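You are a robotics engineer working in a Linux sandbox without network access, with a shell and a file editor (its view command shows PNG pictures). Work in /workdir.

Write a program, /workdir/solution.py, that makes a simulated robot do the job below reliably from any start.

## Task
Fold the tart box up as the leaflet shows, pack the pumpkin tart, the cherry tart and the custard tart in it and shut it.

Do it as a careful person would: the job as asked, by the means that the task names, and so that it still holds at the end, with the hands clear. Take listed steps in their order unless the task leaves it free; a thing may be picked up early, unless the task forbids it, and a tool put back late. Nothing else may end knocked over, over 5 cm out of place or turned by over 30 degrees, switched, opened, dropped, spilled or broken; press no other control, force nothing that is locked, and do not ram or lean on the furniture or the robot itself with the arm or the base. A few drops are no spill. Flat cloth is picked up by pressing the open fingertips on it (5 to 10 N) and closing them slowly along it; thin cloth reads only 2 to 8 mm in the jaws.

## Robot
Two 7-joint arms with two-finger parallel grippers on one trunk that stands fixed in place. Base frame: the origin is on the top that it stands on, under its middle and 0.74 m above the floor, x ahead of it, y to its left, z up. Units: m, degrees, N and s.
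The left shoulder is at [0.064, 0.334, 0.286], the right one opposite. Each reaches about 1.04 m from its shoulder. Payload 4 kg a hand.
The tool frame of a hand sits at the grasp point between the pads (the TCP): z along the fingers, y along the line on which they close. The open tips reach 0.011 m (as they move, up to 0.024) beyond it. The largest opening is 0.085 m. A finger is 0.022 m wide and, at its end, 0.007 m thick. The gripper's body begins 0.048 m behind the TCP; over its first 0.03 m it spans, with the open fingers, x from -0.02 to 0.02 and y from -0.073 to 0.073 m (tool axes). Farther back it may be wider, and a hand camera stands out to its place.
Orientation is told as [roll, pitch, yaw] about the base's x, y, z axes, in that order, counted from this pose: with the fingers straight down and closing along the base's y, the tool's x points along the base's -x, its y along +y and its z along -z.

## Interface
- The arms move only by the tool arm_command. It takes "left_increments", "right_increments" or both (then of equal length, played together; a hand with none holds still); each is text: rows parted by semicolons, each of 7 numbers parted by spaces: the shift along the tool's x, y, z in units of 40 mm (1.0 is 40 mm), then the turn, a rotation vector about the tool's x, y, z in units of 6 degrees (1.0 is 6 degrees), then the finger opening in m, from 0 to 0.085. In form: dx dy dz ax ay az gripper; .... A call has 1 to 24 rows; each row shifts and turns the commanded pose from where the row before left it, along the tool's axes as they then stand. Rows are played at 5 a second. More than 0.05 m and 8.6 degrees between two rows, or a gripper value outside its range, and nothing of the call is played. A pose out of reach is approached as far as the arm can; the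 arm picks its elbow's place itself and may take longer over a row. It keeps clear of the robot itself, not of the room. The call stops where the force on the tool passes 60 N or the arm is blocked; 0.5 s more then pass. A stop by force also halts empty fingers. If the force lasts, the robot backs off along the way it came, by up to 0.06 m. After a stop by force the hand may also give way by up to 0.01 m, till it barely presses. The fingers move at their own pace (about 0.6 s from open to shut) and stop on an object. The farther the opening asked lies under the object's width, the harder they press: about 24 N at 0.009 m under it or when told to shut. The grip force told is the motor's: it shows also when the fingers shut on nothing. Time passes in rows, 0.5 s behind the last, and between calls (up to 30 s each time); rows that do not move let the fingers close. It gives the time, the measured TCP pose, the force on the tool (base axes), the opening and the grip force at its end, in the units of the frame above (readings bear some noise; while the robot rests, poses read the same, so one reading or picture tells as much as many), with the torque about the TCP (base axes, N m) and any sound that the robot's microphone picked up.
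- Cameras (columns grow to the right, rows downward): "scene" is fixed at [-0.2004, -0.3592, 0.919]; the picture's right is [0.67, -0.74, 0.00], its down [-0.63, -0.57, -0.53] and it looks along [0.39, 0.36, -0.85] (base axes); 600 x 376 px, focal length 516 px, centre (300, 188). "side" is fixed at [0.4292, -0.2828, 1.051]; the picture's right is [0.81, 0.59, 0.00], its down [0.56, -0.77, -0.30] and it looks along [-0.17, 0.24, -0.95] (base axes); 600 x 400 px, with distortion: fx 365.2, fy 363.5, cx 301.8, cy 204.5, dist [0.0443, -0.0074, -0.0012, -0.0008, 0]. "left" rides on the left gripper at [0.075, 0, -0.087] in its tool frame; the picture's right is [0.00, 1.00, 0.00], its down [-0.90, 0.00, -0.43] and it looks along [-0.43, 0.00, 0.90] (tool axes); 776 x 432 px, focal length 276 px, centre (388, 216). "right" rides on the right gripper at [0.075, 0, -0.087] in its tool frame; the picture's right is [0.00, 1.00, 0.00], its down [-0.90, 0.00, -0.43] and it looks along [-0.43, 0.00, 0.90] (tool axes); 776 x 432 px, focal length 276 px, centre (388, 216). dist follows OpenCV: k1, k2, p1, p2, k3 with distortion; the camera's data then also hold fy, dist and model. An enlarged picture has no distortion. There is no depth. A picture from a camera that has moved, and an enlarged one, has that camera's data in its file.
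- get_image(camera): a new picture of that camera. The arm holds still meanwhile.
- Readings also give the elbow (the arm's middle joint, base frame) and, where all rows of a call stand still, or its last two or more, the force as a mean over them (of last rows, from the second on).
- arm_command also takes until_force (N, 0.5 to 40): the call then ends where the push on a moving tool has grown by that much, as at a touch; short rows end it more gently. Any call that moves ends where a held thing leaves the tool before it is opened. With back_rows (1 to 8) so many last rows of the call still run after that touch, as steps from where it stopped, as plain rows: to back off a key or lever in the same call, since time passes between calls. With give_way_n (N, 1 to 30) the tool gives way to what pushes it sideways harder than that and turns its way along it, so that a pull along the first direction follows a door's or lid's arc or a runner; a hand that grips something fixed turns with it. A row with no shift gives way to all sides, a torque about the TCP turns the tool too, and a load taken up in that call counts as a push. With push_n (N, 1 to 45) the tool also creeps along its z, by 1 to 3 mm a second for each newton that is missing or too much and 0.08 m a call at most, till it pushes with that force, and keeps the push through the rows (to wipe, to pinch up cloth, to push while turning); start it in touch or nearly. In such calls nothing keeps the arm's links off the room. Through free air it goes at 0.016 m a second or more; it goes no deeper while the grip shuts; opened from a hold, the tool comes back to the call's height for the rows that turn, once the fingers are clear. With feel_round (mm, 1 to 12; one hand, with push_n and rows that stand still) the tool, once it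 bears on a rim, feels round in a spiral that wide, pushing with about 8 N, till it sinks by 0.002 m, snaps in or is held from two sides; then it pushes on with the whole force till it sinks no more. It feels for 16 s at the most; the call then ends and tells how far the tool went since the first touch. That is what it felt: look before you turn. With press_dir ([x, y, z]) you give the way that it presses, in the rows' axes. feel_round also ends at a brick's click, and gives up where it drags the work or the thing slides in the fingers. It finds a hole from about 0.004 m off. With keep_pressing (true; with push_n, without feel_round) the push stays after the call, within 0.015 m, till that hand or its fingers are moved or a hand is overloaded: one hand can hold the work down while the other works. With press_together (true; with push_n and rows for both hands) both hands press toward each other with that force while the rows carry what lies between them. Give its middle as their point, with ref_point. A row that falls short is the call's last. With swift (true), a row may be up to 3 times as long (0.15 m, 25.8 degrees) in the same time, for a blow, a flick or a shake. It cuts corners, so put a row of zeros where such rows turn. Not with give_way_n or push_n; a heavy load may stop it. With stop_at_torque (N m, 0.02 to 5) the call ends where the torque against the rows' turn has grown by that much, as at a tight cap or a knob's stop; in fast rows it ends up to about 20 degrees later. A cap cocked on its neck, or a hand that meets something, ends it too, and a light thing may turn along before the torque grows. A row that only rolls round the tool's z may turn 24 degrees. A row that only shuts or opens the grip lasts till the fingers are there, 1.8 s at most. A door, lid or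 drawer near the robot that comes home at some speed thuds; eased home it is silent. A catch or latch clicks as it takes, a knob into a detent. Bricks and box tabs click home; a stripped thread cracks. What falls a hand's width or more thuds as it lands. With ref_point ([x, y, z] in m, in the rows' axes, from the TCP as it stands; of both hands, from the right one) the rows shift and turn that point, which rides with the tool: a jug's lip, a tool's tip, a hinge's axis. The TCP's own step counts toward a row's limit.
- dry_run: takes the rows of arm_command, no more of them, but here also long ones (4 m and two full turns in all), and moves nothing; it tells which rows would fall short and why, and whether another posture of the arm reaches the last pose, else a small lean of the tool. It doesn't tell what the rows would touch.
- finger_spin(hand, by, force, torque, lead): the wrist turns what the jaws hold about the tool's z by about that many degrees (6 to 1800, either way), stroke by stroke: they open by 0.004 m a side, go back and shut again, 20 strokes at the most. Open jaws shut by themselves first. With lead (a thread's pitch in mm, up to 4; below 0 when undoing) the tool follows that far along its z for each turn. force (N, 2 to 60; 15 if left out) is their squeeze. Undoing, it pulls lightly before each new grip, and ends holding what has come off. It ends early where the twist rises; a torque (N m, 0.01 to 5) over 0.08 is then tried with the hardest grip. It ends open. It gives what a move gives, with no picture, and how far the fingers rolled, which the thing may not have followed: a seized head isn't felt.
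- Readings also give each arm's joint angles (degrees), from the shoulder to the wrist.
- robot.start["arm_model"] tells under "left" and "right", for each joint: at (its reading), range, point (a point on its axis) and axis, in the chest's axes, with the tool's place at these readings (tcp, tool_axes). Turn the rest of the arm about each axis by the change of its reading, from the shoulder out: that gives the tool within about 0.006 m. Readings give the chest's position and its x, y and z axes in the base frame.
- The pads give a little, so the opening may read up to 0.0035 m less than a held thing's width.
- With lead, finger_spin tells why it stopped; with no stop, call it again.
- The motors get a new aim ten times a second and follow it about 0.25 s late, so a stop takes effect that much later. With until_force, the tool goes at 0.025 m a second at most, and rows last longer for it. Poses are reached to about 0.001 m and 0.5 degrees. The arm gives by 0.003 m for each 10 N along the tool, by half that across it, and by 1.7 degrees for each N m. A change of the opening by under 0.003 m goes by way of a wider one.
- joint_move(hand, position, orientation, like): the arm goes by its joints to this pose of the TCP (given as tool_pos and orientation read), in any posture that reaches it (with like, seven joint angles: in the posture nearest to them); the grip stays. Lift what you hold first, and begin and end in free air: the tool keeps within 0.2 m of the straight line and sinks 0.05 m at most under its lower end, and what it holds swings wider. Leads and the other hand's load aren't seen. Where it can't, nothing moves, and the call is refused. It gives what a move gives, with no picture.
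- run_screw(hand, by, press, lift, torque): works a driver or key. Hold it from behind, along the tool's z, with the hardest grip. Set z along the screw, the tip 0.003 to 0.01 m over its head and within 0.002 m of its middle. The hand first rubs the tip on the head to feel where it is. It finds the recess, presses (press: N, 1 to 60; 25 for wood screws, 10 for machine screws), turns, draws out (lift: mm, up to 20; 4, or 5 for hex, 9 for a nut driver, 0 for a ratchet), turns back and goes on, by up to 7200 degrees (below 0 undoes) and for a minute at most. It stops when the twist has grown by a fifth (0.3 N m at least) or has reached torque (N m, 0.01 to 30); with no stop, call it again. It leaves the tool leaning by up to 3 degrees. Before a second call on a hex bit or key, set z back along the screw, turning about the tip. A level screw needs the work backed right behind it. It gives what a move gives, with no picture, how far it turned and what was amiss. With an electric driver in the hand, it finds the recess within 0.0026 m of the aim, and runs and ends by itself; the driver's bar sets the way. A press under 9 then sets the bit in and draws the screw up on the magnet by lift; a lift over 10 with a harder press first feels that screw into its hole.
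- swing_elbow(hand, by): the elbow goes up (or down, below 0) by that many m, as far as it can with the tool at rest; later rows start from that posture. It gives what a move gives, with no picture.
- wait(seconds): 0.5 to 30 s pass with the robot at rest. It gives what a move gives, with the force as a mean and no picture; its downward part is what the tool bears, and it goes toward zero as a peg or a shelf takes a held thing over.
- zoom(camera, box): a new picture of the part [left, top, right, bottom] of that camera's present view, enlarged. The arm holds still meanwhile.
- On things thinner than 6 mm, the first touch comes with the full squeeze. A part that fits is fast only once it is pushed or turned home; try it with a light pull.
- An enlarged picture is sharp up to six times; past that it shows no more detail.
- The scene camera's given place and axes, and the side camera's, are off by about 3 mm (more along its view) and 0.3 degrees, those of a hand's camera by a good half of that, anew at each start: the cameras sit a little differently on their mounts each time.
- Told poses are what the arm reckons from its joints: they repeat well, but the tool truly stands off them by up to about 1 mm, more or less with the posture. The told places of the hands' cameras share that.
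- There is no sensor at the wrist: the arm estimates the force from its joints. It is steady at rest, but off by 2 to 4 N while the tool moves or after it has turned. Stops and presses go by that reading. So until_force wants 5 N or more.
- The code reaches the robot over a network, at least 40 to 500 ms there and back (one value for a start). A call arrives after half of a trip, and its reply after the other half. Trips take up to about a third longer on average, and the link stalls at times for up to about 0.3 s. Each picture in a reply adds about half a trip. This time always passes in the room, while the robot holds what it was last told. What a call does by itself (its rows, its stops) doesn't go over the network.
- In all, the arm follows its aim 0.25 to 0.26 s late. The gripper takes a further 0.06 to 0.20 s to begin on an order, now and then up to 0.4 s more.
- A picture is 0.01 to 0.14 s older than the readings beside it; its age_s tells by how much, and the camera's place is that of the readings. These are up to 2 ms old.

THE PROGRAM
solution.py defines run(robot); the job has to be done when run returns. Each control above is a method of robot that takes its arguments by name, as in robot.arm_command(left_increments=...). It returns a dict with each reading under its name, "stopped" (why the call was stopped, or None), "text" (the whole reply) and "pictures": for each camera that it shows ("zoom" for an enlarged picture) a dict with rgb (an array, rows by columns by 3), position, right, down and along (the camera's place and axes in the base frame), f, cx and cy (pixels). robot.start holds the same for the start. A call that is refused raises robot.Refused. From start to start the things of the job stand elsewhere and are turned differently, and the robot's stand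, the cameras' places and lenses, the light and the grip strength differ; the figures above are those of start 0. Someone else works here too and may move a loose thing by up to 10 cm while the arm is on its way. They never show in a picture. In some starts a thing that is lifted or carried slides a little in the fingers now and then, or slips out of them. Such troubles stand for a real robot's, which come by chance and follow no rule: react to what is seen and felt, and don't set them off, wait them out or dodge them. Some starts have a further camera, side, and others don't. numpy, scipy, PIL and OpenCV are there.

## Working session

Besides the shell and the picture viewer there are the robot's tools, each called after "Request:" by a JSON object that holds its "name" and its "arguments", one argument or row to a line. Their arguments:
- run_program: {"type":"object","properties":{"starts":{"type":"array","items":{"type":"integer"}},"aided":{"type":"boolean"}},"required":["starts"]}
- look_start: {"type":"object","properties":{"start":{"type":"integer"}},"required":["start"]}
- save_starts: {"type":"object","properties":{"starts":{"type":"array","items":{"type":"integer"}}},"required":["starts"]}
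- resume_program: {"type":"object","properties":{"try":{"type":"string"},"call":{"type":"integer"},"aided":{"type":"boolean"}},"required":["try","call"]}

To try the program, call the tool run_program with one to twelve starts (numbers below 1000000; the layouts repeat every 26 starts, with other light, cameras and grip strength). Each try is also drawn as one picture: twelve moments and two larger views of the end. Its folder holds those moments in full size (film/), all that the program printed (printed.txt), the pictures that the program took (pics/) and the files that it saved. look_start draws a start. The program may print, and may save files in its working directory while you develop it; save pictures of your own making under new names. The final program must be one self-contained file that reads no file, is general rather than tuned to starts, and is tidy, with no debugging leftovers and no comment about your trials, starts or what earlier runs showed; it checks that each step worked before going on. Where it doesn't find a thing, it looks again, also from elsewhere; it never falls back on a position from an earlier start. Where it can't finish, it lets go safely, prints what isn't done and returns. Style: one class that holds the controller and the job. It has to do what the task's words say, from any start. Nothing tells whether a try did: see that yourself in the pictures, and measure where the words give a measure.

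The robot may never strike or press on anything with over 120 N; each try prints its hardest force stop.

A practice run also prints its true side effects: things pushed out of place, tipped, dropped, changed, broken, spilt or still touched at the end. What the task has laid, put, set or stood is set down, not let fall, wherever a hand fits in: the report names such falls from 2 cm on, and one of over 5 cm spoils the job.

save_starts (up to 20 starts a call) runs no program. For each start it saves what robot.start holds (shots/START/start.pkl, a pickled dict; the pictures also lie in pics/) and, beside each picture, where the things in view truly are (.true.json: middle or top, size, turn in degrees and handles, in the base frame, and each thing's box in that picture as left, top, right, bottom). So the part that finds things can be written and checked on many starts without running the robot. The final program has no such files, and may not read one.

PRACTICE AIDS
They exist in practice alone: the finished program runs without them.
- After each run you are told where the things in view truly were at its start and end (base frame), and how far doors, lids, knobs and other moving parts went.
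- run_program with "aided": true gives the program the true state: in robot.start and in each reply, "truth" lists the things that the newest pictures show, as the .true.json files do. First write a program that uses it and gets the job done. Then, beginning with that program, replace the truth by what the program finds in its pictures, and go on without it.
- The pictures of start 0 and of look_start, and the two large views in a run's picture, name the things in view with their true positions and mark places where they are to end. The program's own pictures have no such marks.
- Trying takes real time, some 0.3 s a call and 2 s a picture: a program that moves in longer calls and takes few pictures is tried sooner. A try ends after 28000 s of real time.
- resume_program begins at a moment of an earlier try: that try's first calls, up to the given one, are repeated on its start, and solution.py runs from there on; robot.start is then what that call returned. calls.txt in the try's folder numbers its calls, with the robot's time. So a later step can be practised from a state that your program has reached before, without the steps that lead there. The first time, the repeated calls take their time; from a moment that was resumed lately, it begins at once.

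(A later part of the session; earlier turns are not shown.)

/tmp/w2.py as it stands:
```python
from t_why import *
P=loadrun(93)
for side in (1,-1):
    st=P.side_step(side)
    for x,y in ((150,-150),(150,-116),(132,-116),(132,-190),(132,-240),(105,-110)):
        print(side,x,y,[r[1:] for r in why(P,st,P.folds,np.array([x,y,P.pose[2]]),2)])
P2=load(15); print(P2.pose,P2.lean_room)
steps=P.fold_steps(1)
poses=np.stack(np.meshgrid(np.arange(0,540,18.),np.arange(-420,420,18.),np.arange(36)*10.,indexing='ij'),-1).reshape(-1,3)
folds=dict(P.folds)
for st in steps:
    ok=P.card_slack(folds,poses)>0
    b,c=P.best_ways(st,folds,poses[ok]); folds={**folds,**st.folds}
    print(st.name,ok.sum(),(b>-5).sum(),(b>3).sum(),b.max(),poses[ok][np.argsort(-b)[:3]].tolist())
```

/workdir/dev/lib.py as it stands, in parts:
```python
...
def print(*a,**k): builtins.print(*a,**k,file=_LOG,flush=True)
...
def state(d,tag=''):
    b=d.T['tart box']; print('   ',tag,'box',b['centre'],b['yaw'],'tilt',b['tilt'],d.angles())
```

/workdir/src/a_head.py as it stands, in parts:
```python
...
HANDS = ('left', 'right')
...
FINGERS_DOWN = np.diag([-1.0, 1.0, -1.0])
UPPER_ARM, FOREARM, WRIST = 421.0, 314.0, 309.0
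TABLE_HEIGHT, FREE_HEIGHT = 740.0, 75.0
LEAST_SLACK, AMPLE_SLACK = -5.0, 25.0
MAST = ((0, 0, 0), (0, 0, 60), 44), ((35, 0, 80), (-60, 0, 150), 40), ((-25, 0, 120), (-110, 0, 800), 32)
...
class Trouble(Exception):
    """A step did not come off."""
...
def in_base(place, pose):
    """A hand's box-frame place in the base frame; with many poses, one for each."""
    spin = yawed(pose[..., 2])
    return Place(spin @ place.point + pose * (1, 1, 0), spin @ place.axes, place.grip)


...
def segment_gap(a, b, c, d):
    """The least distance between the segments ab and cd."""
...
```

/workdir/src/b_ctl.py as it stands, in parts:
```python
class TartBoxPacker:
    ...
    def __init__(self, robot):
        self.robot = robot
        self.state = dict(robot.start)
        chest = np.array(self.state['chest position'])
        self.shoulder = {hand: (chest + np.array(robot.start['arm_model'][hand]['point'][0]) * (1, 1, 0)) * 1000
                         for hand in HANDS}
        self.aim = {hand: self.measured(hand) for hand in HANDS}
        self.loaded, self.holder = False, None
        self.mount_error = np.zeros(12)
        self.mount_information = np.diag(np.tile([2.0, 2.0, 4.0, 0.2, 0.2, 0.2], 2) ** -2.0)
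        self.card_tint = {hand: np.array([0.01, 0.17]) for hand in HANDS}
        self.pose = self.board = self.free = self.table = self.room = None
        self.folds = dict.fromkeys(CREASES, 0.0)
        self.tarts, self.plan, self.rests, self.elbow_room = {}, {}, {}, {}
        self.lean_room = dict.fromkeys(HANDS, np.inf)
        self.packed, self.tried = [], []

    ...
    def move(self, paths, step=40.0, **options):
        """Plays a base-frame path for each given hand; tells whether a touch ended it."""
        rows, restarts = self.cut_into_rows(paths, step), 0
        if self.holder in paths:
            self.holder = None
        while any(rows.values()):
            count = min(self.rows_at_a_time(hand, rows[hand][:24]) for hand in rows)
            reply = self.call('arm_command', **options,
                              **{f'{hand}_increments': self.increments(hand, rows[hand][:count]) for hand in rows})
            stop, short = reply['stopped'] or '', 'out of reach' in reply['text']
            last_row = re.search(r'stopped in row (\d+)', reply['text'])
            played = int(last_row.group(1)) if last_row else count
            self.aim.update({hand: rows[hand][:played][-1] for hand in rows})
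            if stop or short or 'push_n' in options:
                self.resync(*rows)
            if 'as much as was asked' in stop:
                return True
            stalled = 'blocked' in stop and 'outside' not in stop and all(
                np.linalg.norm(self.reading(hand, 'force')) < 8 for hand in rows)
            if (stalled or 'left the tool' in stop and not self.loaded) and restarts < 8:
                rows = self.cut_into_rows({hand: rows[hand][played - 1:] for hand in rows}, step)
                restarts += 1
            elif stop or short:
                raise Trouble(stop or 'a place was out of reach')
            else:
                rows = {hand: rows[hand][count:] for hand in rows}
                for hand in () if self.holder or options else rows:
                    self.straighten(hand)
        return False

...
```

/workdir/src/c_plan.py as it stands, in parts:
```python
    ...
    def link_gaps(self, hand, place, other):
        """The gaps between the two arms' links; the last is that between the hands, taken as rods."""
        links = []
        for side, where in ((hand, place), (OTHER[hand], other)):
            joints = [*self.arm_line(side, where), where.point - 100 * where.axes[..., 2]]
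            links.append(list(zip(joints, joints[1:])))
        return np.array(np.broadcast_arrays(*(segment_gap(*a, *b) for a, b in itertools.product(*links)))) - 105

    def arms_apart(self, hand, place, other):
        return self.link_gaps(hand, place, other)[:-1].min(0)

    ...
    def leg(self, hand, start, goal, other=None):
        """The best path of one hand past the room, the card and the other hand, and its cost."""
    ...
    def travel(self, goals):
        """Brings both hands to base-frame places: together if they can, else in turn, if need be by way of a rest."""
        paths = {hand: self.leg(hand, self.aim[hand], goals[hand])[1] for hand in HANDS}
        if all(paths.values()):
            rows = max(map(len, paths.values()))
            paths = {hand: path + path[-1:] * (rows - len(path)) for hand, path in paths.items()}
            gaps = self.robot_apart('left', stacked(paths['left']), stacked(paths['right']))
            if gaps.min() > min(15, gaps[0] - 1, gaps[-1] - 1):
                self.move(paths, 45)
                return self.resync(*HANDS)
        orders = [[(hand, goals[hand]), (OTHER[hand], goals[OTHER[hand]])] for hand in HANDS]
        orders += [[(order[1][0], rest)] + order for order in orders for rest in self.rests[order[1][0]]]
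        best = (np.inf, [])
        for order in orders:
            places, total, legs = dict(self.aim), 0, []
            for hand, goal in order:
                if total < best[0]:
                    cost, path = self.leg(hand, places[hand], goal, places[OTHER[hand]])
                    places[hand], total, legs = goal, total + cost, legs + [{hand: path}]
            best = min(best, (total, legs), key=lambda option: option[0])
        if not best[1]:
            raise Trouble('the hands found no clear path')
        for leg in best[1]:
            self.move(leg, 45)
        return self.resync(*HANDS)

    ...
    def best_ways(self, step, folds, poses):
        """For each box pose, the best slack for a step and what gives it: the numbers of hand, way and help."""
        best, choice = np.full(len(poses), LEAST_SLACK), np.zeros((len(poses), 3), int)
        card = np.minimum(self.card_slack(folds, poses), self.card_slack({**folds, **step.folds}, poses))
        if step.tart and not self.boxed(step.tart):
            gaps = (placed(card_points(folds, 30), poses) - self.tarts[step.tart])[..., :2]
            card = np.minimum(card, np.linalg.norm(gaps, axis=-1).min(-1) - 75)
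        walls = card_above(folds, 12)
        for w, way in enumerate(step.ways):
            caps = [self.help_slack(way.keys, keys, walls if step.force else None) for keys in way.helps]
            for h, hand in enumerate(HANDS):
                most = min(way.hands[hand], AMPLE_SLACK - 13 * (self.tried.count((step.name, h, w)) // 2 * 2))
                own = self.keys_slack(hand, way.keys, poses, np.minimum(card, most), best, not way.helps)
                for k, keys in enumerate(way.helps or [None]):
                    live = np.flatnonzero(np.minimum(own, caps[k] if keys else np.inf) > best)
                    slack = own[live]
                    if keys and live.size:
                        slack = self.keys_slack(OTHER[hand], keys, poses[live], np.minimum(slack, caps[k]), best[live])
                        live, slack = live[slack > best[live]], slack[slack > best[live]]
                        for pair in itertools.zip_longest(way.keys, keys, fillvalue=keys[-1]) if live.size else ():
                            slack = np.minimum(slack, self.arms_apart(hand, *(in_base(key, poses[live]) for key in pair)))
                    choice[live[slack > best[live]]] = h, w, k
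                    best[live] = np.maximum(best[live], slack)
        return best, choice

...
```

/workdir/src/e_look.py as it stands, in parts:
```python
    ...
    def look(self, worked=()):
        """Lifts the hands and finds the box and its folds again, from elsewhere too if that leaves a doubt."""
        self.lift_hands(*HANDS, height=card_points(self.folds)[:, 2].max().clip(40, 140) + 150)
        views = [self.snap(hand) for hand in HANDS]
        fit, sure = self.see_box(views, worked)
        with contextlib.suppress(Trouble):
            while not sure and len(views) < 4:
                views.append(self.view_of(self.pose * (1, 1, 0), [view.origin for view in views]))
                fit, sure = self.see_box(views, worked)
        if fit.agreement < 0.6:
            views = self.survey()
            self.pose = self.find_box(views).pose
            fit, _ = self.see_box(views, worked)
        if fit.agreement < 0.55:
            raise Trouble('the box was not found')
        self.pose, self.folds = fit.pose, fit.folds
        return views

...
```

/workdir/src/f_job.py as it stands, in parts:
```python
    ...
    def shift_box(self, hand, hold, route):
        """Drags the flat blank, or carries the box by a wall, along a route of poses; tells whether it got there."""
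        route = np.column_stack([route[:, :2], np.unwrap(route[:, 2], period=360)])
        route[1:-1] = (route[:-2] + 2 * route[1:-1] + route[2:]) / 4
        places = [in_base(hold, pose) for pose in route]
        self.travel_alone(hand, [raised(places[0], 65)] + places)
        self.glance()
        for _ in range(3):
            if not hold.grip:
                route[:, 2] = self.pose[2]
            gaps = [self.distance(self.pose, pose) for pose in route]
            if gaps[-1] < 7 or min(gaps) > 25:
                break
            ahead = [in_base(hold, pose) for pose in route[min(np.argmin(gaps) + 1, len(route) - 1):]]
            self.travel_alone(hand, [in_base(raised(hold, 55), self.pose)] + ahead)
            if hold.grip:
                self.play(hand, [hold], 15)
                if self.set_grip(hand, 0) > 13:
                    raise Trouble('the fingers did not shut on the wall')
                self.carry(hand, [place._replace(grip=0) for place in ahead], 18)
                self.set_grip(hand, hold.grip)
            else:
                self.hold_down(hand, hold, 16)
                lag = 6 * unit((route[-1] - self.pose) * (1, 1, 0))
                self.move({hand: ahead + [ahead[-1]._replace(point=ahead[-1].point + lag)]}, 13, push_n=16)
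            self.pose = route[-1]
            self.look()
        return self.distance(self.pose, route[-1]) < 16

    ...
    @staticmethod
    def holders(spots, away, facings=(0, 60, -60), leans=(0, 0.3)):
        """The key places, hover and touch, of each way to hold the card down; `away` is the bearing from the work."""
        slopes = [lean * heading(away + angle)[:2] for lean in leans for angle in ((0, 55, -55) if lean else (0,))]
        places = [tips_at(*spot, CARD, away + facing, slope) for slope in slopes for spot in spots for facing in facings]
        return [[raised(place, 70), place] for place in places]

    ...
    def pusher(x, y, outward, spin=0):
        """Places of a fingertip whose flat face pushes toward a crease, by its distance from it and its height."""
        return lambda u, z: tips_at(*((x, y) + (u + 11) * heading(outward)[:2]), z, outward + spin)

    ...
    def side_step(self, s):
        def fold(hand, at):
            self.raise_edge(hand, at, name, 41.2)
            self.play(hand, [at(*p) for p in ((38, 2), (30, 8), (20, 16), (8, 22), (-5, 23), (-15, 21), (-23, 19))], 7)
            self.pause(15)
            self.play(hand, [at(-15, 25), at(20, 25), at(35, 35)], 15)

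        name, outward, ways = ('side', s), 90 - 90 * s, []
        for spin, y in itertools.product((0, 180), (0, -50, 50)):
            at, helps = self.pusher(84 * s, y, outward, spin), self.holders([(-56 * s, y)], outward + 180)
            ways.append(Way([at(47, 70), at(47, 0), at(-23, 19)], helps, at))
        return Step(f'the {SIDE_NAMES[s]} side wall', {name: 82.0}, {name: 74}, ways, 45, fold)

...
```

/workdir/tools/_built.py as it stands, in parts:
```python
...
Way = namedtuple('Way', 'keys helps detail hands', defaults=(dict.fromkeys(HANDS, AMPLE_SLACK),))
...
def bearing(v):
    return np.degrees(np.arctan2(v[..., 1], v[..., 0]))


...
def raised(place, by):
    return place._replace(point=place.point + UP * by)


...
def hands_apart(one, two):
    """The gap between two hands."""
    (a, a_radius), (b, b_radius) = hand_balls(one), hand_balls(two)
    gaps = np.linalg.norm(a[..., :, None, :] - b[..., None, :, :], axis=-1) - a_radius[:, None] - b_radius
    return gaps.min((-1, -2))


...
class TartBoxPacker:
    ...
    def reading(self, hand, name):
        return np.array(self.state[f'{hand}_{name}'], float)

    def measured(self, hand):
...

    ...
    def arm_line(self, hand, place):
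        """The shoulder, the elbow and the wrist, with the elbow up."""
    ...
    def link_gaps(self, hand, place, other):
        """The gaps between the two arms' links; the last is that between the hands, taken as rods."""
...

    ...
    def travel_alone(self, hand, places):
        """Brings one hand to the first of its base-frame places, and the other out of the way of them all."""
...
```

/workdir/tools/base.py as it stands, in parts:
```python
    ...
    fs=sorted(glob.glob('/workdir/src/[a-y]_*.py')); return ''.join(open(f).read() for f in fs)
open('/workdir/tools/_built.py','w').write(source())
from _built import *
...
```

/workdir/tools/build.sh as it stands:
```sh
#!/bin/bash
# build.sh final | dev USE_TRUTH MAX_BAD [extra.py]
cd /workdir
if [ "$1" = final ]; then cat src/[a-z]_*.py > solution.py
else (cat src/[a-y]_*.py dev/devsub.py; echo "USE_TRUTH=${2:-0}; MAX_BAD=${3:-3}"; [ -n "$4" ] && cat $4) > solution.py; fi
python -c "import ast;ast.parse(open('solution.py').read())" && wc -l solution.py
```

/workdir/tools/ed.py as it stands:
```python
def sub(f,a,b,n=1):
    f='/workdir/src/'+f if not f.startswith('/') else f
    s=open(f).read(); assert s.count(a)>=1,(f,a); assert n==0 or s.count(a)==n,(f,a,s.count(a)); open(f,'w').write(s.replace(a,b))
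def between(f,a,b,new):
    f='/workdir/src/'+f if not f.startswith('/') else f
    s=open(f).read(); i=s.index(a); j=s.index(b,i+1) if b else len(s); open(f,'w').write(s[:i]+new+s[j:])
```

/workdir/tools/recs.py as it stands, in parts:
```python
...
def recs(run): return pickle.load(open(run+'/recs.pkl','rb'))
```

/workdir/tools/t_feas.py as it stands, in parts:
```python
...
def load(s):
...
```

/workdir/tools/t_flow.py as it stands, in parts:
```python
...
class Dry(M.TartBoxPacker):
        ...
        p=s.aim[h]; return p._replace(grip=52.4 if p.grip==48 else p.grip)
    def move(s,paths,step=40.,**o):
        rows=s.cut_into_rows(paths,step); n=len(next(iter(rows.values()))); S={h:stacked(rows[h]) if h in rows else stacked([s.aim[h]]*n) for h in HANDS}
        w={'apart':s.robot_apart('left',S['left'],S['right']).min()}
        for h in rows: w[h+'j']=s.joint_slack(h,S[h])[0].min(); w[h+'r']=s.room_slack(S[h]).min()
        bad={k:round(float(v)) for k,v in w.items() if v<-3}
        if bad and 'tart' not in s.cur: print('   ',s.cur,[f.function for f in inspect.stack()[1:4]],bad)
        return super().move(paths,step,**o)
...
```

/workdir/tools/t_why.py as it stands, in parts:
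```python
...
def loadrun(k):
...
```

```bash
cd /workdir/tools; cp /tmp/w2.py w2.py; python w2.py; grep -n -A12 "def fold(hand, detail)" ../runs/064_start53/solution.py | head -5; grep -n -A14 "(77, 74), (78, 84)" ../runs/064_start53/solution.py
```

```text
1 150 -150 [('left', 2, 9, {'arms': -62}), ('left', 2, 10, {'arms': -62})]
1 150 -116 [('left', 2, 9, {'arms': -58}), ('left', 2, 10, {'arms': -58})]
1 132 -116 [('left', 0, 6, {'w0room': -34, 'w1room': -34, 'h1room': -14, 'arms': -57}), ('left', 0, 7, {'w0room': -34, 'w1room': -34, 'h1room': -42, 'arms': -57})]
1 132 -190 [('left', 0, 6, {'w0room': -43, 'w1room': -43, 'w2room': -34, 'h1joint': 1, 'arms': -58}), ('left', 0, 7, {'w0room': -43, 'w1room': -43, 'w2room': -34, 'h1joint': 1, 'arms': -58})]
1 132 -240 [('left', 0, 6, {'card': -57, 'w0joint': -7, 'w0room': -14, 'w1joint': 1, 'w1room': -14, 'w2room': -38, 'h0joint': -25, 'h1joint': -48, 'arms': -58}), ('left', 0, 7, {'card': -57, 'w0joint': -7, 'w0room': -14, 'w1joint': 1, 'w1room': -14, 'w2room': -38, 'h0joint': -25, 'h1joint': -48, 'arms': -58})]
1 105 -110 [('left', 0, 6, {'w0room': -50, 'w1room': -50, 'h1room': -31, 'arms': -56}), ('left', 0, 8, {'w0room': -50, 'w1room': -50, 'h1room': -37, 'arms': -56})]
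-1 150 -150 [('left', 2, 6, {'h0joint': -4, 'h1joint': -25}), ('left', 2, 7, {'h0joint': -4, 'h1joint': -25})]
-1 150 -116 [('left', 2, 6, {'card': -23, 'w1room': -9, 'h1joint': -13}), ('left', 2, 7, {'card': -23, 'w1room': -9, 'h1joint': -13})]
-1 132 -116 [('left', 2, 6, {'card': -35, 'w1room': -9, 'h0joint': -8, 'h1joint': -29}), ('left', 2, 7, {'card': -35, 'w1room': -9, 'h0joint': -8, 'h1joint': -29})]
-1 132 -190 [('right', 1, 11, {'w1room': -19, 'w2joint': -29, 'h0room': -38, 'h1room': -38, 'arms': -46}), ('right', 4, 11, {'w0joint': -12, 'w1joint': -12, 'w1room': -19, 'w2joint': -29, 'h0room': -38, 'h1room': -38, 'arms': -46})]
-1 132 -240 [('left', 2, 6, {'h0joint': -28, 'h1joint': -51}), ('left', 2, 7, {'h0joint': -28, 'h1joint': -51})]
-1 105 -110 [('right', 0, 9, {'card': -48, 'w1room': -23, 'w2room': -13, 'h0room': -4, 'h1room': -4, 'arms': -42}), ('right', 0, 10, {'card': -48, 'w1room': -23, 'w2room': -13, 'arms': -42})]
1420:        def fold(hand, detail):
1421-            x, facing = detail
1422-            at = self.pusher(x, 0, -90)
1423-            self.play(hand, [at(171, 30), at(171, 6)], 20)
1424-            if self.folds['rim'] + self.folds['inner'] < 15:
1432:                                                         (74, 64), (77, 74), (78, 84), (79, 92))])
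1433-            # The fingers turn on the inner wall and open astride it. The inner one follows its edge down and slips off it.
1434-            self.play(hand, [tips_at(x, y, z, facing, grip=grip) for y, z, grip in (
1435-                (-50, 47, 0), (-61, 47, 20), (-71, 47, 40), (-71, 47, 40), (-70, 39, 40))])
1436-            self.play(hand, [astride(x, facing, *p) for p in ((40, 35), (43, 32), (43, 28))], 7)
1437-            self.play(hand, [astride(x, facing, *p) for p in ((40, 22), (37, 16))], 7)
1438-            self.play(hand, [astride(x, facing, *p) for p in ((37, 9), (33, 5))], 7)
1439-            self.play(hand, [tips_at(x, y, 5, facing, grip=grip) for y, grip in ((-66, 27), (-69, 20))]
1440-                      + [tips_at(x, y, 5, facing, grip=15)._replace(grip=0) for y in (-72, -74, -74, -72)])
1441-            squeezed = self.measured(hand).grip < 12
1442-            self.set_grip(hand, 30)
1443-            self.play(hand, [tips_at(x, -72, 58, facing, grip=30), *[tips_at(x, -73, 54, facing)] * 4])
1444-            if squeezed:
1445-                self.feel_down(hand, 19, 25)
1446-Traceback (most recent call last):
  File "/workdir/tools/w2.py", line 7, in <module>
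    P2=load(15); print(P2.pose,P2.lean_room)
  File "/workdir/tools/t_feas.py", line 4, in load
    P=new(s); P.__dict__.update(pickle.load(open(f'/workdir/data/map{s}.pkl','rb'))); P.chart_rests(); return P
                                            ~~~~^^^^^^^^^^^^^^^^^^^^^^^^^^^^^^^^^^
FileNotFoundError: [Errno 2] No such file or directory: '/workdir/data/map15.pkl'
```

```bash
cd /workdir/tools; cat > e1.py <<'EOF'
from ed import *
sub('f_job.py',"""    def holders(spots, away, facings=(0, 60, -60), leans=(0, 0.3)):""","""    def holders(spots, away, facings=(0, 60, -60), leans=(0, 0.3), angles=(0, 55, -55)):""")
sub('f_job.py',"for angle in ((0, 55, -55) if lean else (0,))]","for angle in (angles if lean else (0,))]")
sub('f_job.py',"""        for spin, y in itertools.product((0, 180), (0, -50, 50)):
            at, helps = self.pusher(84 * s, y, outward, spin), self.holders([(-56 * s, y)], outward + 180)
            ways.append(Way([at(47, 70), at(47, 0), at(-23, 19)], helps, at))""","""        for spin, y in itertools.product((0, 180), (0, -50, 50)):
            at = self.pusher(84 * s, y, outward, spin)
            helps = self.holders([(-56 * s, y)], outward + 180, angles=(0, 50, -50, 95, -95))
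            ways.append(Way([at(47, 70), at(47, 0), at(-23, 19)], helps, at))""")
EOF
python e1.py; python t_why.py 93 | tail -33 | cut -c1-60 | grep -v -- "\(-5  \)\{10\}"; python t_flow.py 93
```

```text
 [312 -99 -99 -99 -99 -99 -99 -99 -99 -99 -99 -99 -99 -99 -9
side 1
side -1
 [132  -5  -5  -5  -5  -5  -5   0  -5  -5  -5  -5  -5  -5  -
 [150  -5  -5  -5  -5  -3   6   6  -3  -5  -5  -5  -5  -5  -
start 93
  plan 2 1000007.5 1
  plan 2 11.7 2
  plan 17 37.7 7
    the right back ear ['play', 'hold_down', 'attempt'] {'apart': -6}
    the right back ear ['hold_down', 'attempt', 'attempt'] {'apart': -9}
    the right back ear ['play', 'fold', 'attempt'] {'apart': -9}
  T 730 pics 121 cpu 27
```

```bash
cd /workdir; grep -n -m12 -B4 -A3 "TROUBLE" runs/067_start87/log.txt | cut -c1-250 | head -50; grep -n "other arm" runs/067_start87/trace.txt | head -3 | cut -c1-600
```

```text
82-[334 t622]   look mv[-1.3 -0.2 -0.2] err[ 1.2  0.9 -0.1] flap=-5 a0.86 d1.3 m83 n1 w1   
83-[342 t648]   look mv[-0.6 -1.1  0.2] err[0.9 1.  0. ] fe-=-5 a0.91 d1.1 m132 n11 w2  | true back=48 lid=26 
84-[342 t648] STEP the pumpkin tart
85-[342 t648]   way left 2  slack 19
86:[343 t655] TROUBLE a place was out of reach move<travel<travel_alone<take_tart
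87-[345 t655]   look mv[-0.9 -1.  -0. ] err[ 1.2  1.  -0. ]  a0.93 d1.1 m280 n1 w2   
88-[345 t655] STEP the pumpkin tart
89-[345 t655]   way left 2  slack 19
90:[346 t660] TROUBLE a place was out of reach move<travel<travel_alone<take_tart
91-[348 t660]   look mv[-1.2 -1.   0. ] err[1.3 0.9 0. ]  a0.93 d1.1 m279 n1 w2   
92-[348 t660] STEP the pumpkin tart
93-[348 t660] plan 5 cost 2.5 moves 0 3s
94-[348 t660]   way left 3  slack 19
95:[349 t667] TROUBLE a place was out of reach move<travel<travel_alone<take_tart
96-[351 t667]   look mv[-1.3 -0.9 -0. ] err[1.2 0.8 0. ]  a0.93 d1.1 m276 n1 w2   
97-[351 t667] STEP the pumpkin tart
98-[351 t667] plan 5 cost 2.5 moves 0 4s
99-[351 t667]   way left 3  slack 19
100:[352 t675] TROUBLE a place was out of reach move<travel<travel_alone<take_tart
101-[354 t675]   look mv[-1.2 -0.8 -0. ] err[1.3 0.8 0. ]  a0.93 d1.1 m279 n1 w2   
102-[354 t675] STEP the pumpkin tart
103-[354 t675] plan 5 cost 2.5 moves 0 4s
104-[354 t675]   way left 4  slack 19
105:[355 t683] TROUBLE a place was out of reach move<travel<travel_alone<take_tart
106-[357 t683]   look mv[-1.3 -0.8 -0. ] err[1.2 0.9 0. ]  a0.93 d1.1 m275 n1 w2   
107-[357 t683] STEP the pumpkin tart
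108-[357 t683] plan 5 cost 2.5 moves 0 4s
109-[357 t683]   way left 4  slack 19
110:[358 t691] TROUBLE a place was out of reach move<travel<travel_alone<take_tart
111-[360 t691]   look mv[-1.2 -0.9 -0. ] err[1.2 0.9 0. ]  a0.93 d1.1 m278 n1 w2   
112-[360 t691] STEP the pumpkin tart
113-[360 t691] plan 5 cost 2.5 moves 0 4s
114-[360 t691]   way left 5  slack 19
115:[361 t699] TROUBLE a place was out of reach move<travel<travel_alone<take_tart
116-[361 t699] gave up
117-[361 t699] END s+=88 s-=90 fe+=90 fe-=85 be+=91 be-=94 front=89 rim=80 inner=99 back=48 lid=26 w+=46 w-=45 flap=103 real 1471 elbow -0.3618
328:343 t655 travel<travel_alone r [ 23.6 -88.9 346. ] F[-1.   2.6 -1.3] g0.0 el21 q-12 right hand out of reach, approached as far as the arm can: row 6 (row 6: the arm would meet the other arm; short by 0.008 m and 5.0 degrees)
333:346 t660 travel<travel_alone r [ 23.9 -88.4 345.7] F[-2.5  0.3 -1.7] g0.0 el21 q-12 right hand out of reach, approached as far as the arm can: row 2 (row 2: the arm would meet the other arm; short by 0.011 m and 8.0 degrees)
339:349 t667 travel<travel_alone r [ 24.  -88.6 345.8] F[-3.6  1.2 -1.4] g0.0 el22 q-12 right hand out of reach, approached as far as the arm can: row 2 (row 2: the arm would meet the other arm; short by 0.013 m and 8.0 degrees)
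```

```bash
cd /workdir; sed -n 318,329p runs/067_start87/trace.txt | cut -c1-200; grep -l "meet the other arm" runs/0[56]*/trace.txt; grep -n "" runs/067_start87/calls.txt | sed -n 338,346p | cut -c1-200; cat dev/devsub.py | head -70
```

```text
##   look mv[-1.3 -0.2 -0.2] err[ 1.2  0.9 -0.1] flap=-5 a0.86 d1.3 m83 n1 w1   
335 t625 fold r [ -0.  -89.3  15. ] F[-3.1  1.  -1.5] g0.0 el32 q-8 
336 t629 fold l [  0.1  -4.8 118.9] F[1.2 0.1 1.5] g0.0 el10 q7 
337 t642 pause<fold l [ -0.5  -4.1 119.1] F[0.9 0.3 1. ] g0.0 el9 q7 r [ -0.1 -89.4  15.3] F[-2.7  1.  -2.1] g0.0 el32 q-8 
338 t644 fold l [ -1.  195.4 215. ] F[ 2.1 -0.5 -1.3] g0.0 el9 q7 
339 t645 fold r [  -0.4 -104.2   14.9] F[-2.4  3.7 -3.4] g0.0 el29 q-7 
340 t648 lift_hands<look l [ -0.5 195.7 290.1] F[ 0.4  0.8 -0.8] g0.0 el7 q7 r [   0.1 -105.   289.9] F[-4.1  2.3 -1.5] g0.0 el32 q-17 
##   look mv[-0.6 -1.1  0.2] err[0.9 1.  0. ] fe-=-5 a0.91 d1.1 m132 n11 w2  | true back=48 lid=26 
## STEP the pumpkin tart
##   way left 2  slack 19
343 t655 travel<travel_alone r [ 23.6 -88.9 346. ] F[-1.   2.6 -1.3] g0.0 el21 q-12 right hand out of reach, approached as far as the arm can: row 6 (row 6: the arm would meet the other arm; short by 
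## TROUBLE a place was out of reach move<travel<travel_alone<take_tart
runs/055_start33/trace.txt
runs/055_start48/trace.txt
runs/055_start50/trace.txt
runs/064_start77/trace.txt
runs/067_start87/trace.txt
338:338 644.4 s arm_command
339:339 645.4 s arm_command
340:340 647.9 s arm_command
341:341 648.2 s get_image
342:342 648.7 s get_image
343:343 654.9 s arm_command
344:344 655.3 s get_image
345:345 655.8 s get_image
346:346 659.5 s arm_command


import pickle, time, traceback, inspect, os
np.set_printoptions(precision=1, suppress=True, linewidth=250)
TN = {'left side': ('side', -1), 'right side': ('side', 1), 'left front ear': ('front ear', -1), 'right front ear': ('front ear', 1),
      'left back ear': ('back ear', -1), 'right back ear': ('back ear', 1), 'front wall': 'front', 'wall top': 'rim', 'inner wall': 'inner',
      'back wall': 'back', 'lid': 'lid', 'left lid wing': ('wing', -1), 'right lid wing': ('wing', 1), 'lid flap': 'flap'}
SH = {n: (n if isinstance(n, str) else ''.join(w[0] for w in n[0].split()) + '+-'[n[1] < 0]) for n in CREASES}
def fl(f, names=None): return ' '.join(f'{SH[n]}={f[n]:.0f}' for n in (CREASES if names is None else names) if n in f and (names is not None or abs(f[n]) > 2.5))
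def true_pose(T):
    b = T['tart box']; A = []; Bq = []
    for n, l in (('left side', (-84, 0)), ('right side', (84, 0)), ('front wall', (0, -76.5)), ('back wall', (0, 76.5))):
        if n in T: A.append(l); Bq.append(np.array(T[n]['pivot'][:2]) * 1000)
    A = np.array(A + [(0, 0)], float); Bq = np.array(Bq + [np.array(b['centre'][:2]) * 1000]); a = np.radians(b['yaw']); A0 = A - A.mean(0); B0 = Bq - Bq.mean(0)
    r = A0 @ np.array([[np.cos(a), np.sin(a)], [-np.sin(a), np.cos(a)]]); a += (r[:, 0] * B0[:, 1] - r[:, 1] * B0[:, 0]).sum() / ((A0 ** 2).sum() + 3400)
    c = Bq.mean(0) - A.mean(0) @ np.array([[np.cos(a), np.sin(a)], [-np.sin(a), np.cos(a)]])
    return np.array([*c, np.degrees(a)])


class Dev(TartBoxPacker):
    def __init__(s, robot):
        s.n = 0; s.T = {}; s.recs = []; s.metas = {}; s.lf = open('log.txt', 'w'); s.tf = open('trace.txt', 'w'); s.t0 = time.time(); s.cur = ''
        super().__init__(robot)
    def log(s, *a):
        print(f'[{s.n} t{s.state["time"]:.0f}]', *a, file=s.lf, flush=True); print('##', *a, file=s.tf, flush=True)
    def call(s, name, **a):
        try: r = super().call(name, **a)
        except s.robot.Refused as e:
            s.n += 1; s.log('REFUSED', name, str(e)[:300]); raise
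        s.n += 1
        s.elb = min(s.elb, s.reading('right', 'elbow')[1])
        if name != 'get_image': s.T = {}
        for t in r.get('truth') or []:
            if name == 'get_image': s.T[t['name'].replace('tart box ', '')] = t
        who = [f.function for f in inspect.stack(0)[1:7] if f.function not in ('move', 'play', 'call', 'attempt', 'run')][:2]
        out = []
        for h in HANDS:
            if f'{h}_increments' in a or a.get('hand') == h or name == 'wait':
                m = s.measured(h); p = fingertips(m); F = s.reading(h, 'force')
                if s.pose is not None: p = in_box(p, s.pose); F = F @ yawed(s.pose[2])
                el = s.reading(h, 'elbow') * 1000 - s.arm_line(h, m)[1]
                out.append(f'{h[0]} {p} F{F} g{m.grip:.1f} el{np.linalg.norm(el):.0f} q{s.reading(h, "joint angles")[2]:.0f}')
        note = ' | '.join(l for l in r['text'].split('\n') if re.search('stopped|reach|heard|short|fell|slid', l))[:260]
        if name not in ('get_image', 'zoom'): print(s.n, f't{r["time"]:.0f}', '<'.join(who), *out, note, file=s.tf, flush=True)
        if re.search('heard', note): s.log('heard', note[note.index('heard'):][:60])
        return r
    def snap(s, hand):
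        pic = s.call('get_image', camera=hand)['pictures'][hand]; v = s.to_view(hand, pic)
        s.metas[id(v.colour)] = dict(n=s.n, hand=hand, pic={k: x for k, x in pic.items() if k != 'rgb'},
                                     r={k: x for k, x in s.state.items() if k.startswith(('left_', 'right_', 'time'))}, T=dict(s.T))
        return v
    def dump(s):
        pickle.dump(s.recs, open('recs.pkl', 'wb'))
        pickle.dump({k: getattr(s, k) for k in KEEP}, open(f'state.pkl', 'wb'))
    def truth(s):
        pose = true_pose(s.T) if 'tart box' in s.T else None
        return pose, {TN[n]: float(t['now']) for n, t in s.T.items() if n in TN}
    def see_box(s, views, worked, trust=3):
        rec = dict(step=s.cur, views=[s.metas[id(v.colour)] for v in views], pose=s.pose.copy(), folds=dict(s.folds), worked=worked, trust=trust,
                   err=s.mount_error.copy(), info=s.mount_information.copy(), tint=dict(s.card_tint), tarts=dict(s.tarts))
        tp, tf = s.truth(); rec.update(tp=tp, tf=tf, T=dict(s.T)); s.recs.append(rec)
        fit, sure = super().see_box(views, worked, trust); pose, folds = fit.pose, fit.folds
        if tp is not None:
            d = pose - tp; d[2] = wrap(d[2]); tp[2] = pose[2] - d[2]; mv = tp - rec['pose']
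            s.log(f'  look mv{mv} err{d}', fl({n: folds[n] - tf[n] for n in tf if abs(folds[n] - tf[n]) > 3}), s.dbg, '' if sure else 'UNSURE', '| true ' + fl(tf, worked) if worked else '',
                  f'tilt {s.T["tart box"]["tilt"]}' if s.T['tart box'].get('tilt') else '')
            if USE_TRUTH: return fit._replace(pose=tp, folds={**folds, **tf}, agreement=1), True
        else: s.log(f'  look mv{pose - rec["pose"]}', s.dbg, '' if sure else 'UNSURE', '| seen ' + fl(folds, worked) if worked else '')
        return fit, sure
    def jump(s, hand, place):
```

```bash
cd /workdir/tools; cat > w2.py <<'EOF'
from t_why import *
for run,k,ns in (('067',87,(344,347,350)),):
    P=loadrun(k)
    for rec in pickle.load(open(f'/workdir/runs/{run}_start{k}/recs.pkl','rb')):
        v=rec['views'][0]
        if v['n'] in ns:
            P.state.update(v['r']); L,R=P.measured('left'),P.measured('right')
            print(v['n'],L.point,R.point,'el',P.reading('left','elbow'),P.reading('right','elbow'),P.arm_line('left',L)[1],P.arm_line('right',R)[1])
            print(P.link_gaps('left',L,R).reshape(3,3),hands_apart(L,R),P.reading('left','joint angles'),P.reading('right','joint angles'))
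            print(bearing(L.axes[:,0]),bearing(R.axes[:,0]),L.axes[:,2],R.axes[:,2])
EOF
python w2.py; grep -h "meet the other arm" ../runs/064_start77/trace.txt | cut -c1-250 | head -3
```

```text
344 [490.7 -79.5 314.5] [215.7  16.9 369.9] el [0.26 0.13 0.6 ] [ 0.1  -0.24  0.69] [264.35 136.83 599.22] [  82.91 -231.94  694.68]
[[316.92  39.69  16.86]
 [296.87  39.69  18.01]
 [337.49 261.64 211.66]] 206.27189278559706 [ 45.9  41.7   7.1  43.8  -5.   94.6 -17.3] [ 67.9  14.4 -11.8  80.7  16.1  93.5  57.4]
-23.69999999999998 137.10000000000002 [-0. -0. -1.] [ 0.2  -0.18 -0.96]
347 [490.7 -79.5 314.5] [216.4  16.5 369.6] el [0.26 0.13 0.6 ] [ 0.1  -0.24  0.69] [264.35 136.83 599.22] [  83.17 -231.86  694.65]
[[316.74  38.86  16.39]
 [296.63  38.86  17.44]
 [337.22 260.8  210.82]] 205.3567365576783 [ 45.9  41.7   7.1  43.8  -5.   94.6 -17.3] [ 67.8  14.4 -11.8  80.7  16.2  93.5  57.7]
-23.69999999999998 137.20000000000002 [-0. -0. -1.] [ 0.2  -0.18 -0.96]
350 [490.7 -79.5 314.5] [216.2  16.5 369.7] el [0.26 0.13 0.6 ] [ 0.1  -0.24  0.69] [264.35 136.83 599.22] [  83.12 -231.9   694.66]
[[316.8   39.06  16.52]
 [296.7   39.06  17.59]
 [337.29 260.98 211.01]] 205.56558097772225 [ 45.9  41.7   7.1  43.8  -5.   94.6 -17.3] [ 67.8  14.4 -11.8  80.7  16.2  93.5  57.6]
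-23.69999999999998 137.20000000000002 [-0. -0. -1.] [ 0.2  -0.18 -0.96]
70 t178 lift_hands<look l [-130.8   -0.1  148.6] F[ 1.4  1.5 -2.8] g0.0 el185 q69 r [ 46.9  -1.3 135.6] F[-0.   0.7  0. ] g0.0 el13 q7 left hand out of reach, approached as far as the arm can: row 5 (row 5: the arm would meet the other arm; short by 
```

```bash
cd /workdir/tools; cat > e1.py <<'EOF'
from ed import *
sub('c_plan.py',"""        return np.array(np.broadcast_arrays(*(segment_gap(*a, *b) for a, b in itertools.product(*links)))) - 105
""","""        return np.array(np.broadcast_arrays(*(segment_gap(*a, *b) - max(girth_a, girth_b)
                                              for (*a, girth_a), (*b, girth_b) in itertools.product(*links))))
""")
sub('c_plan.py',"links.append(list(zip(joints, joints[1:])))","links.append(list(zip(joints, joints[1:], LINK_GIRTHS)))")
sub('a_head.py',"UPPER_ARM, FOREARM, WRIST = 421.0, 314.0, 309.0\n","UPPER_ARM, FOREARM, WRIST = 421.0, 314.0, 309.0\nLINK_GIRTHS = 125, 105, 105\n")
sub('c_plan.py',"""                        for pair in itertools.zip_longest(way.keys, keys, fillvalue=keys[-1]) if live.size else ():
                            slack = np.minimum(slack, self.arms_apart(hand, *(in_base(key, poses[live]) for key in pair)))
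""","""                        pairs = [*itertools.zip_longest(way.keys, keys, fillvalue=keys[-1]), (way.keys[0], keys[-1])]
                        for pair in pairs if live.size else ():
                            places = [in_base(key, poses[live]) for key in pair]
                            slack = np.minimum(slack, self.arms_apart(hand, *places))
""")
sub('c_plan.py',"""        paths = {hand: self.leg(hand, self.aim[hand], goals[hand])[1] for hand in HANDS}
        if all(paths.values()):
""","""        paths = {hand: self.leg(hand, self.aim[hand], goals[hand])[1] for hand in HANDS}
        balked, self.balked = self.balked, None
        if all(paths.values()) and not balked:
""")
sub('c_plan.py',"places, total, legs = dict(self.aim), 0, []","places, total, legs = dict(self.aim), 200 * (order[0][0] == balked), []")
sub('b_ctl.py' if 'def move' in open('/workdir/src/b_ctl.py').read() else 'a_head.py',"""            elif stop or short:
                raise Trouble(stop or 'a place was out of reach')
""","""            elif stop or short:
                self.balked = short and short.group(1)
                raise Trouble(stop or 'a place was out of reach')
""")
sub('b_ctl.py',"stop, short = reply['stopped'] or '', 'out of reach' in reply['text']","stop, short = reply['stopped'] or '', re.search(r'(?:(left|right) hand )?out of reach', reply['text'])")
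f='a_head.py' if 'self.loaded, self.holder = False, None' in open('/workdir/src/a_head.py').read() else 'b_ctl.py'
sub(f,"self.loaded, self.holder = False, None","self.loaded, self.holder, self.balked = False, None, None")
sub('e_look.py',"        self.pose, self.folds = fit.pose, fit.folds\n        return views","        self.pose, self.folds = fit.pose, {**fit.folds, **{name: min(fit.folds[name], worked[name] + 5) for name in worked}}\n        return views")
EOF
python e1.py; grep -n "KEEP" ../dev/*.py | head -3; cat > tf.sh <<'EOF'
#!/bin/bash
# offline flow on many maps in parallel
cd /workdir/tools; python -c "import base"; printf '%s\n' "$@" | xargs -P 4 -I{} sh -c 'OMP_NUM_THREADS=1 python t_flow.py {} > /tmp/flow_{}.txt 2>&1'; for k in "$@"; do tr '\n' ' ' < /tmp/flow_$k.txt | sed 's/  */ /g' | cut -c1-600; echo; done
EOF
chmod +x tf.sh; nproc; ls ../data; ls -d ../runs/0[56]*/map.pkl | sed 's/.*start//;s/\/.*//' | sort -nu | tr '\n' ' '
```

```text
../dev/devsub.py:54:        pickle.dump({k: getattr(s, k) for k in KEEP}, open(f'state.pkl', 'wb'))
../dev/devsub.py:75:        pickle.dump({k: getattr(s, k) for k in KEEP}, open('map.pkl', 'wb'))
../dev/devsub.py:99:KEEP = ('pose', 'board', 'tarts', 'free', 'table', 'room', 'folds', 'mount_error', 'mount_information', 'card_tint')
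2
map0.pkl
map1.pkl
map19.pkl
map22.pkl
map25.pkl
map4.pkl
map5.pkl
map7.pkl
map8.pkl
28 29 30 31 33 34 43 48 50 53 55 58 59 60 74 76 77 78 87 88 89 90 91 92 93 97 98 
```

```bash
cd /workdir/tools; cat > e1.py <<'EOF'
from ed import *
sub('e_look.py',"        self.pose, self.folds = fit.pose, {**fit.folds, **{name: min(fit.folds[name], worked[name] + 5) for name in worked}}\n        return views","        self.pose, self.folds = fit.pose, fit.folds\n        return views")
EOF
python e1.py; sed -i 's/-P 4/-P 2/' tf.sh; sed -i "s#^open('/workdir/tools/_built.py','w').write(source())#import os\nif open('/workdir/tools/_built.py').read()!=source(): open('/workdir/tools/_built.py','w').write(source())#" base.py; ./tf.sh 93 87 97 98 74 76 59 60 53 43 30 31 28 78
```

```text
start 93 plan 2 1000007.5 1 plan 2 11.8 2 plan 17 43.6 8 T 693 pics 125 cpu 23 

start 87 plan 2 4.6 1 plan 2 4.6 1 plan 17 20.3 4 T 634 pics 109 cpu 29 

start 97 plan 2 10.2 1 plan 2 6.6 2 plan 17 22.8 6 the left side wall ['travel', 'travel_alone', 'shift_box'] {'rightr': -21} T 672 pics 117 cpu 28 

start 98 plan 2 5.9 0 plan 2 6.8 0 plan 17 37.8 8 the right side wall ['travel', 'attempt', 'attempt'] {'rightr': -21} T 734 pics 125 cpu 29 

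start 74 plan 2 1000001.9 0 plan 2 6.7 1 plan 17 38.9 9 the left front ear ['lift_hands', 'look', 'achieved'] {'apart': -5} the front wall ['travel', 'travel_alone', 'shift_box'] {'apart': -4} T 691 pics 129 cpu 24 

start 76 plan 2 7.5 1 plan 2 6.9 0 plan 17 38.2 8 the left side wall ['travel', 'attempt', 'attempt'] {'rightr': -21} T 720 pics 125 cpu 28 

start 59 plan 2 12.6 2 plan 2 28.5 1 plan 17 44.6 9 the right side wall ['travel', 'travel_alone', 'shift_box'] {'rightr': -21} T 697 pics 129 cpu 24 

start 60 plan 2 12.8 1 plan 2 12.8 1 plan 17 52.2 9 the left back ear ['travel', 'travel_alone', 'shift_box'] {'apart': -5} the left back ear ['travel', 'travel_alone', 'shift_box'] {'apart': -5} the left front ear ['lift_hands', 'look', 'shift_box'] {'apart': -18} the left front ear ['travel', 'attempt', 'attempt'] {'apart': -18} T 764 pics 129 cpu 27 

start 53 plan 2 4.4 1 plan 2 4.4 1 plan 17 19.5 4 T 630 pics 109 cpu 44 

start 43 plan 2 22.9 2 plan 2 8.2 1 plan 17 39.3 8 the left side wall ['travel', 'attempt', 'attempt'] {'rightr': -21} T 714 pics 125 cpu 29 

start 30 plan 2 5.1 1 plan 2 5.1 1 plan 17 24.2 6 the front wall ['play', 'fold', 'attempt'] {'apart': -4} T 672 pics 117 cpu 46 

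start 31 plan 2 3.8 1 plan 2 3.8 1 plan 17 17.1 3 the wings ['travel', 'attempt', 'attempt'] {'rightj': -5} T 607 pics 105 cpu 26 

start 28 plan 2 5.2 1 plan 2 4.9 1 plan 17 20.3 4 T 639 pics 109 cpu 34 

start 78 plan 2 5.2 1 plan 2 5.2 1 plan 17 15.1 3 T 590 pics 105 cpu 29 
```

```bash
cd /workdir/tools; cat > e1.py <<'EOF'
from ed import *
sub('f_job.py',"self.travel_alone(hand, [raised(places[0], 65)] + places)","self.travel_alone(hand, [raised(places[0], 65), *places, raised(places[-1], 65)])")
sub('f_job.py',"self.travel_alone(hand, [in_base(raised(hold, 55), self.pose)] + ahead)","self.travel_alone(hand, [in_base(raised(hold, 55), self.pose), *ahead, raised(ahead[-1], 65)])")
EOF
python e1.py; ./tf.sh 60 74; cd ..; tools/build.sh dev 0 7; grep -n "custard" runs/067_start98/log.txt | cut -c1-200
```

```text
start 60 plan 2 12.8 1 plan 2 12.8 1 plan 17 52.2 9 the left back ear ['travel', 'travel_alone', 'shift_box'] {'apart': -5} the left back ear ['travel', 'travel_alone', 'shift_box'] {'apart': -5} T 762 pics 129 cpu 25 

start 74 plan 2 1000001.9 0 plan 2 6.7 1 plan 17 38.9 9 the left front ear ['lift_hands', 'look', 'achieved'] {'apart': -5} the front wall ['travel', 'travel_alone', 'shift_box'] {'apart': -4} T 691 pics 129 cpu 23 

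1852 solution.py
1:[17 t34] stock [112.8 133.  149.4] board [378.9 446.9 -75. ] {'custard': array([358.4, 530.9]), 'cherry': array([378.9, 446.9]), 'pumpkin': array([400.4, 364. ])}
101:[403 t735] STEP the custard tart
108:[433 t789] STEP the custard tart
```

View /workdir/runs/067_start98/film.png

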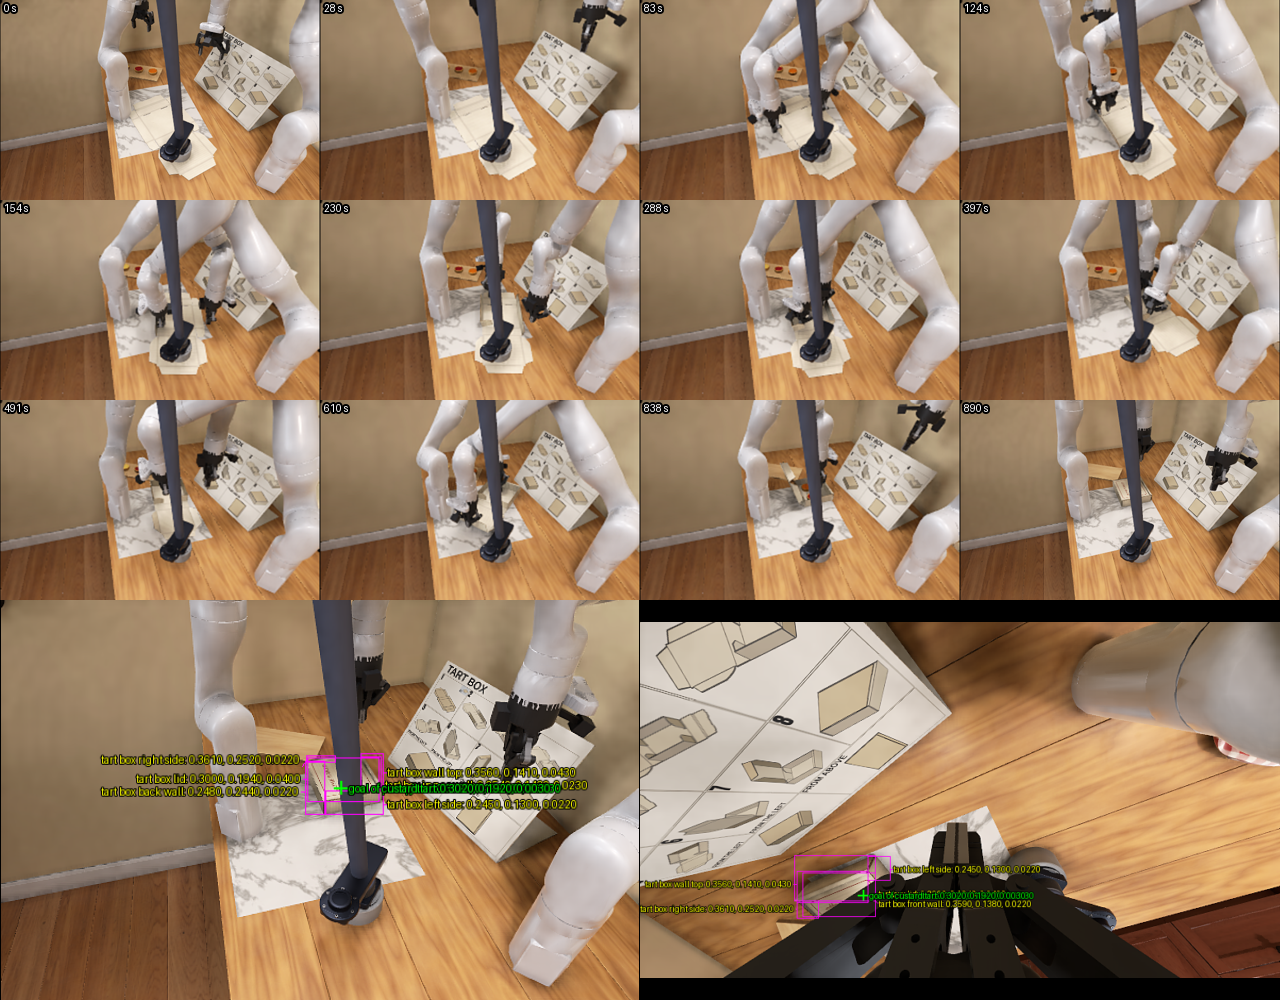

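```bash
cd /workdir; sed -n 101,118p runs/067_start98/log.txt | cut -c1-220
```

```text
[403 t735] STEP the custard tart
[403 t735] shift right [ 84. -25.] to [310.8 187.  409.4]
[408 t744]   look mv[0.6 0.1 0. ] err[-0.1  1.4  0.2] fe-=-8 a0.85 d1.5 m105 n1 w2   
[417 t759]   look mv[-0.8 -0.2 -0.3] err[-0.2 -0.   0.2] fe-=-5 a0.82 d1.1 m218 n9 w2   
[417 t759]   way left 0  slack 25
[428 t784] TROUBLE stopped in row 16 (left hand): the held thing left the tool; the commanded pose is now the measured one move<carry<set_tart<pack
[433 t789]   look mv[ 0.  -0.1 -0.3] err[-0.5 -0.5  0.3]  a0.77 d1.1 m157 n10 w2   
[433 t789] STEP the custard tart
[433 t789]   way left 0  slack 10
[465 t845]   look mv[ 0.7  0.4 -0.1] err[-1.1 -0.1  0.2] fe-=-5 a0.85 d1.2 m160 n1 w2   
[465 t845] STEP the wings
[465 t845]   way left 1 0 slack 8
[469 t852]   look mv[ 1.   0.1 -0.3] err[-0.4  0.1  0.3] s+=4 s-=5 a0.84 d1.1 m162 n9 w2   
[475 t864]   look mv[ 3.4 -4.4 -2.9] err[ 0.9 -0.1  0.2] s+=5 s-=3 fe-=-5 a0.75 d1.2 m58 n22 w2  | true lid=66 w+=86 w-=86 
[475 t864] STEP the lid shut
[475 t864]   way left 0  slack 25
[479 t871]   look mv[-0.8  0.2 -0.3] err[-0.5 -0.6  0.2] s+=4 fe-=-4 a0.80 d1.7 m79 n9 w2   
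[487 t889]   look mv[ 0.5  0.6 -0.2] err[-1.4  0.2  0.1] s+=5 s-=4 fe-=-4 lid=-4 a0.94 d1.4 m11 n11 w2  | true lid=91 
```

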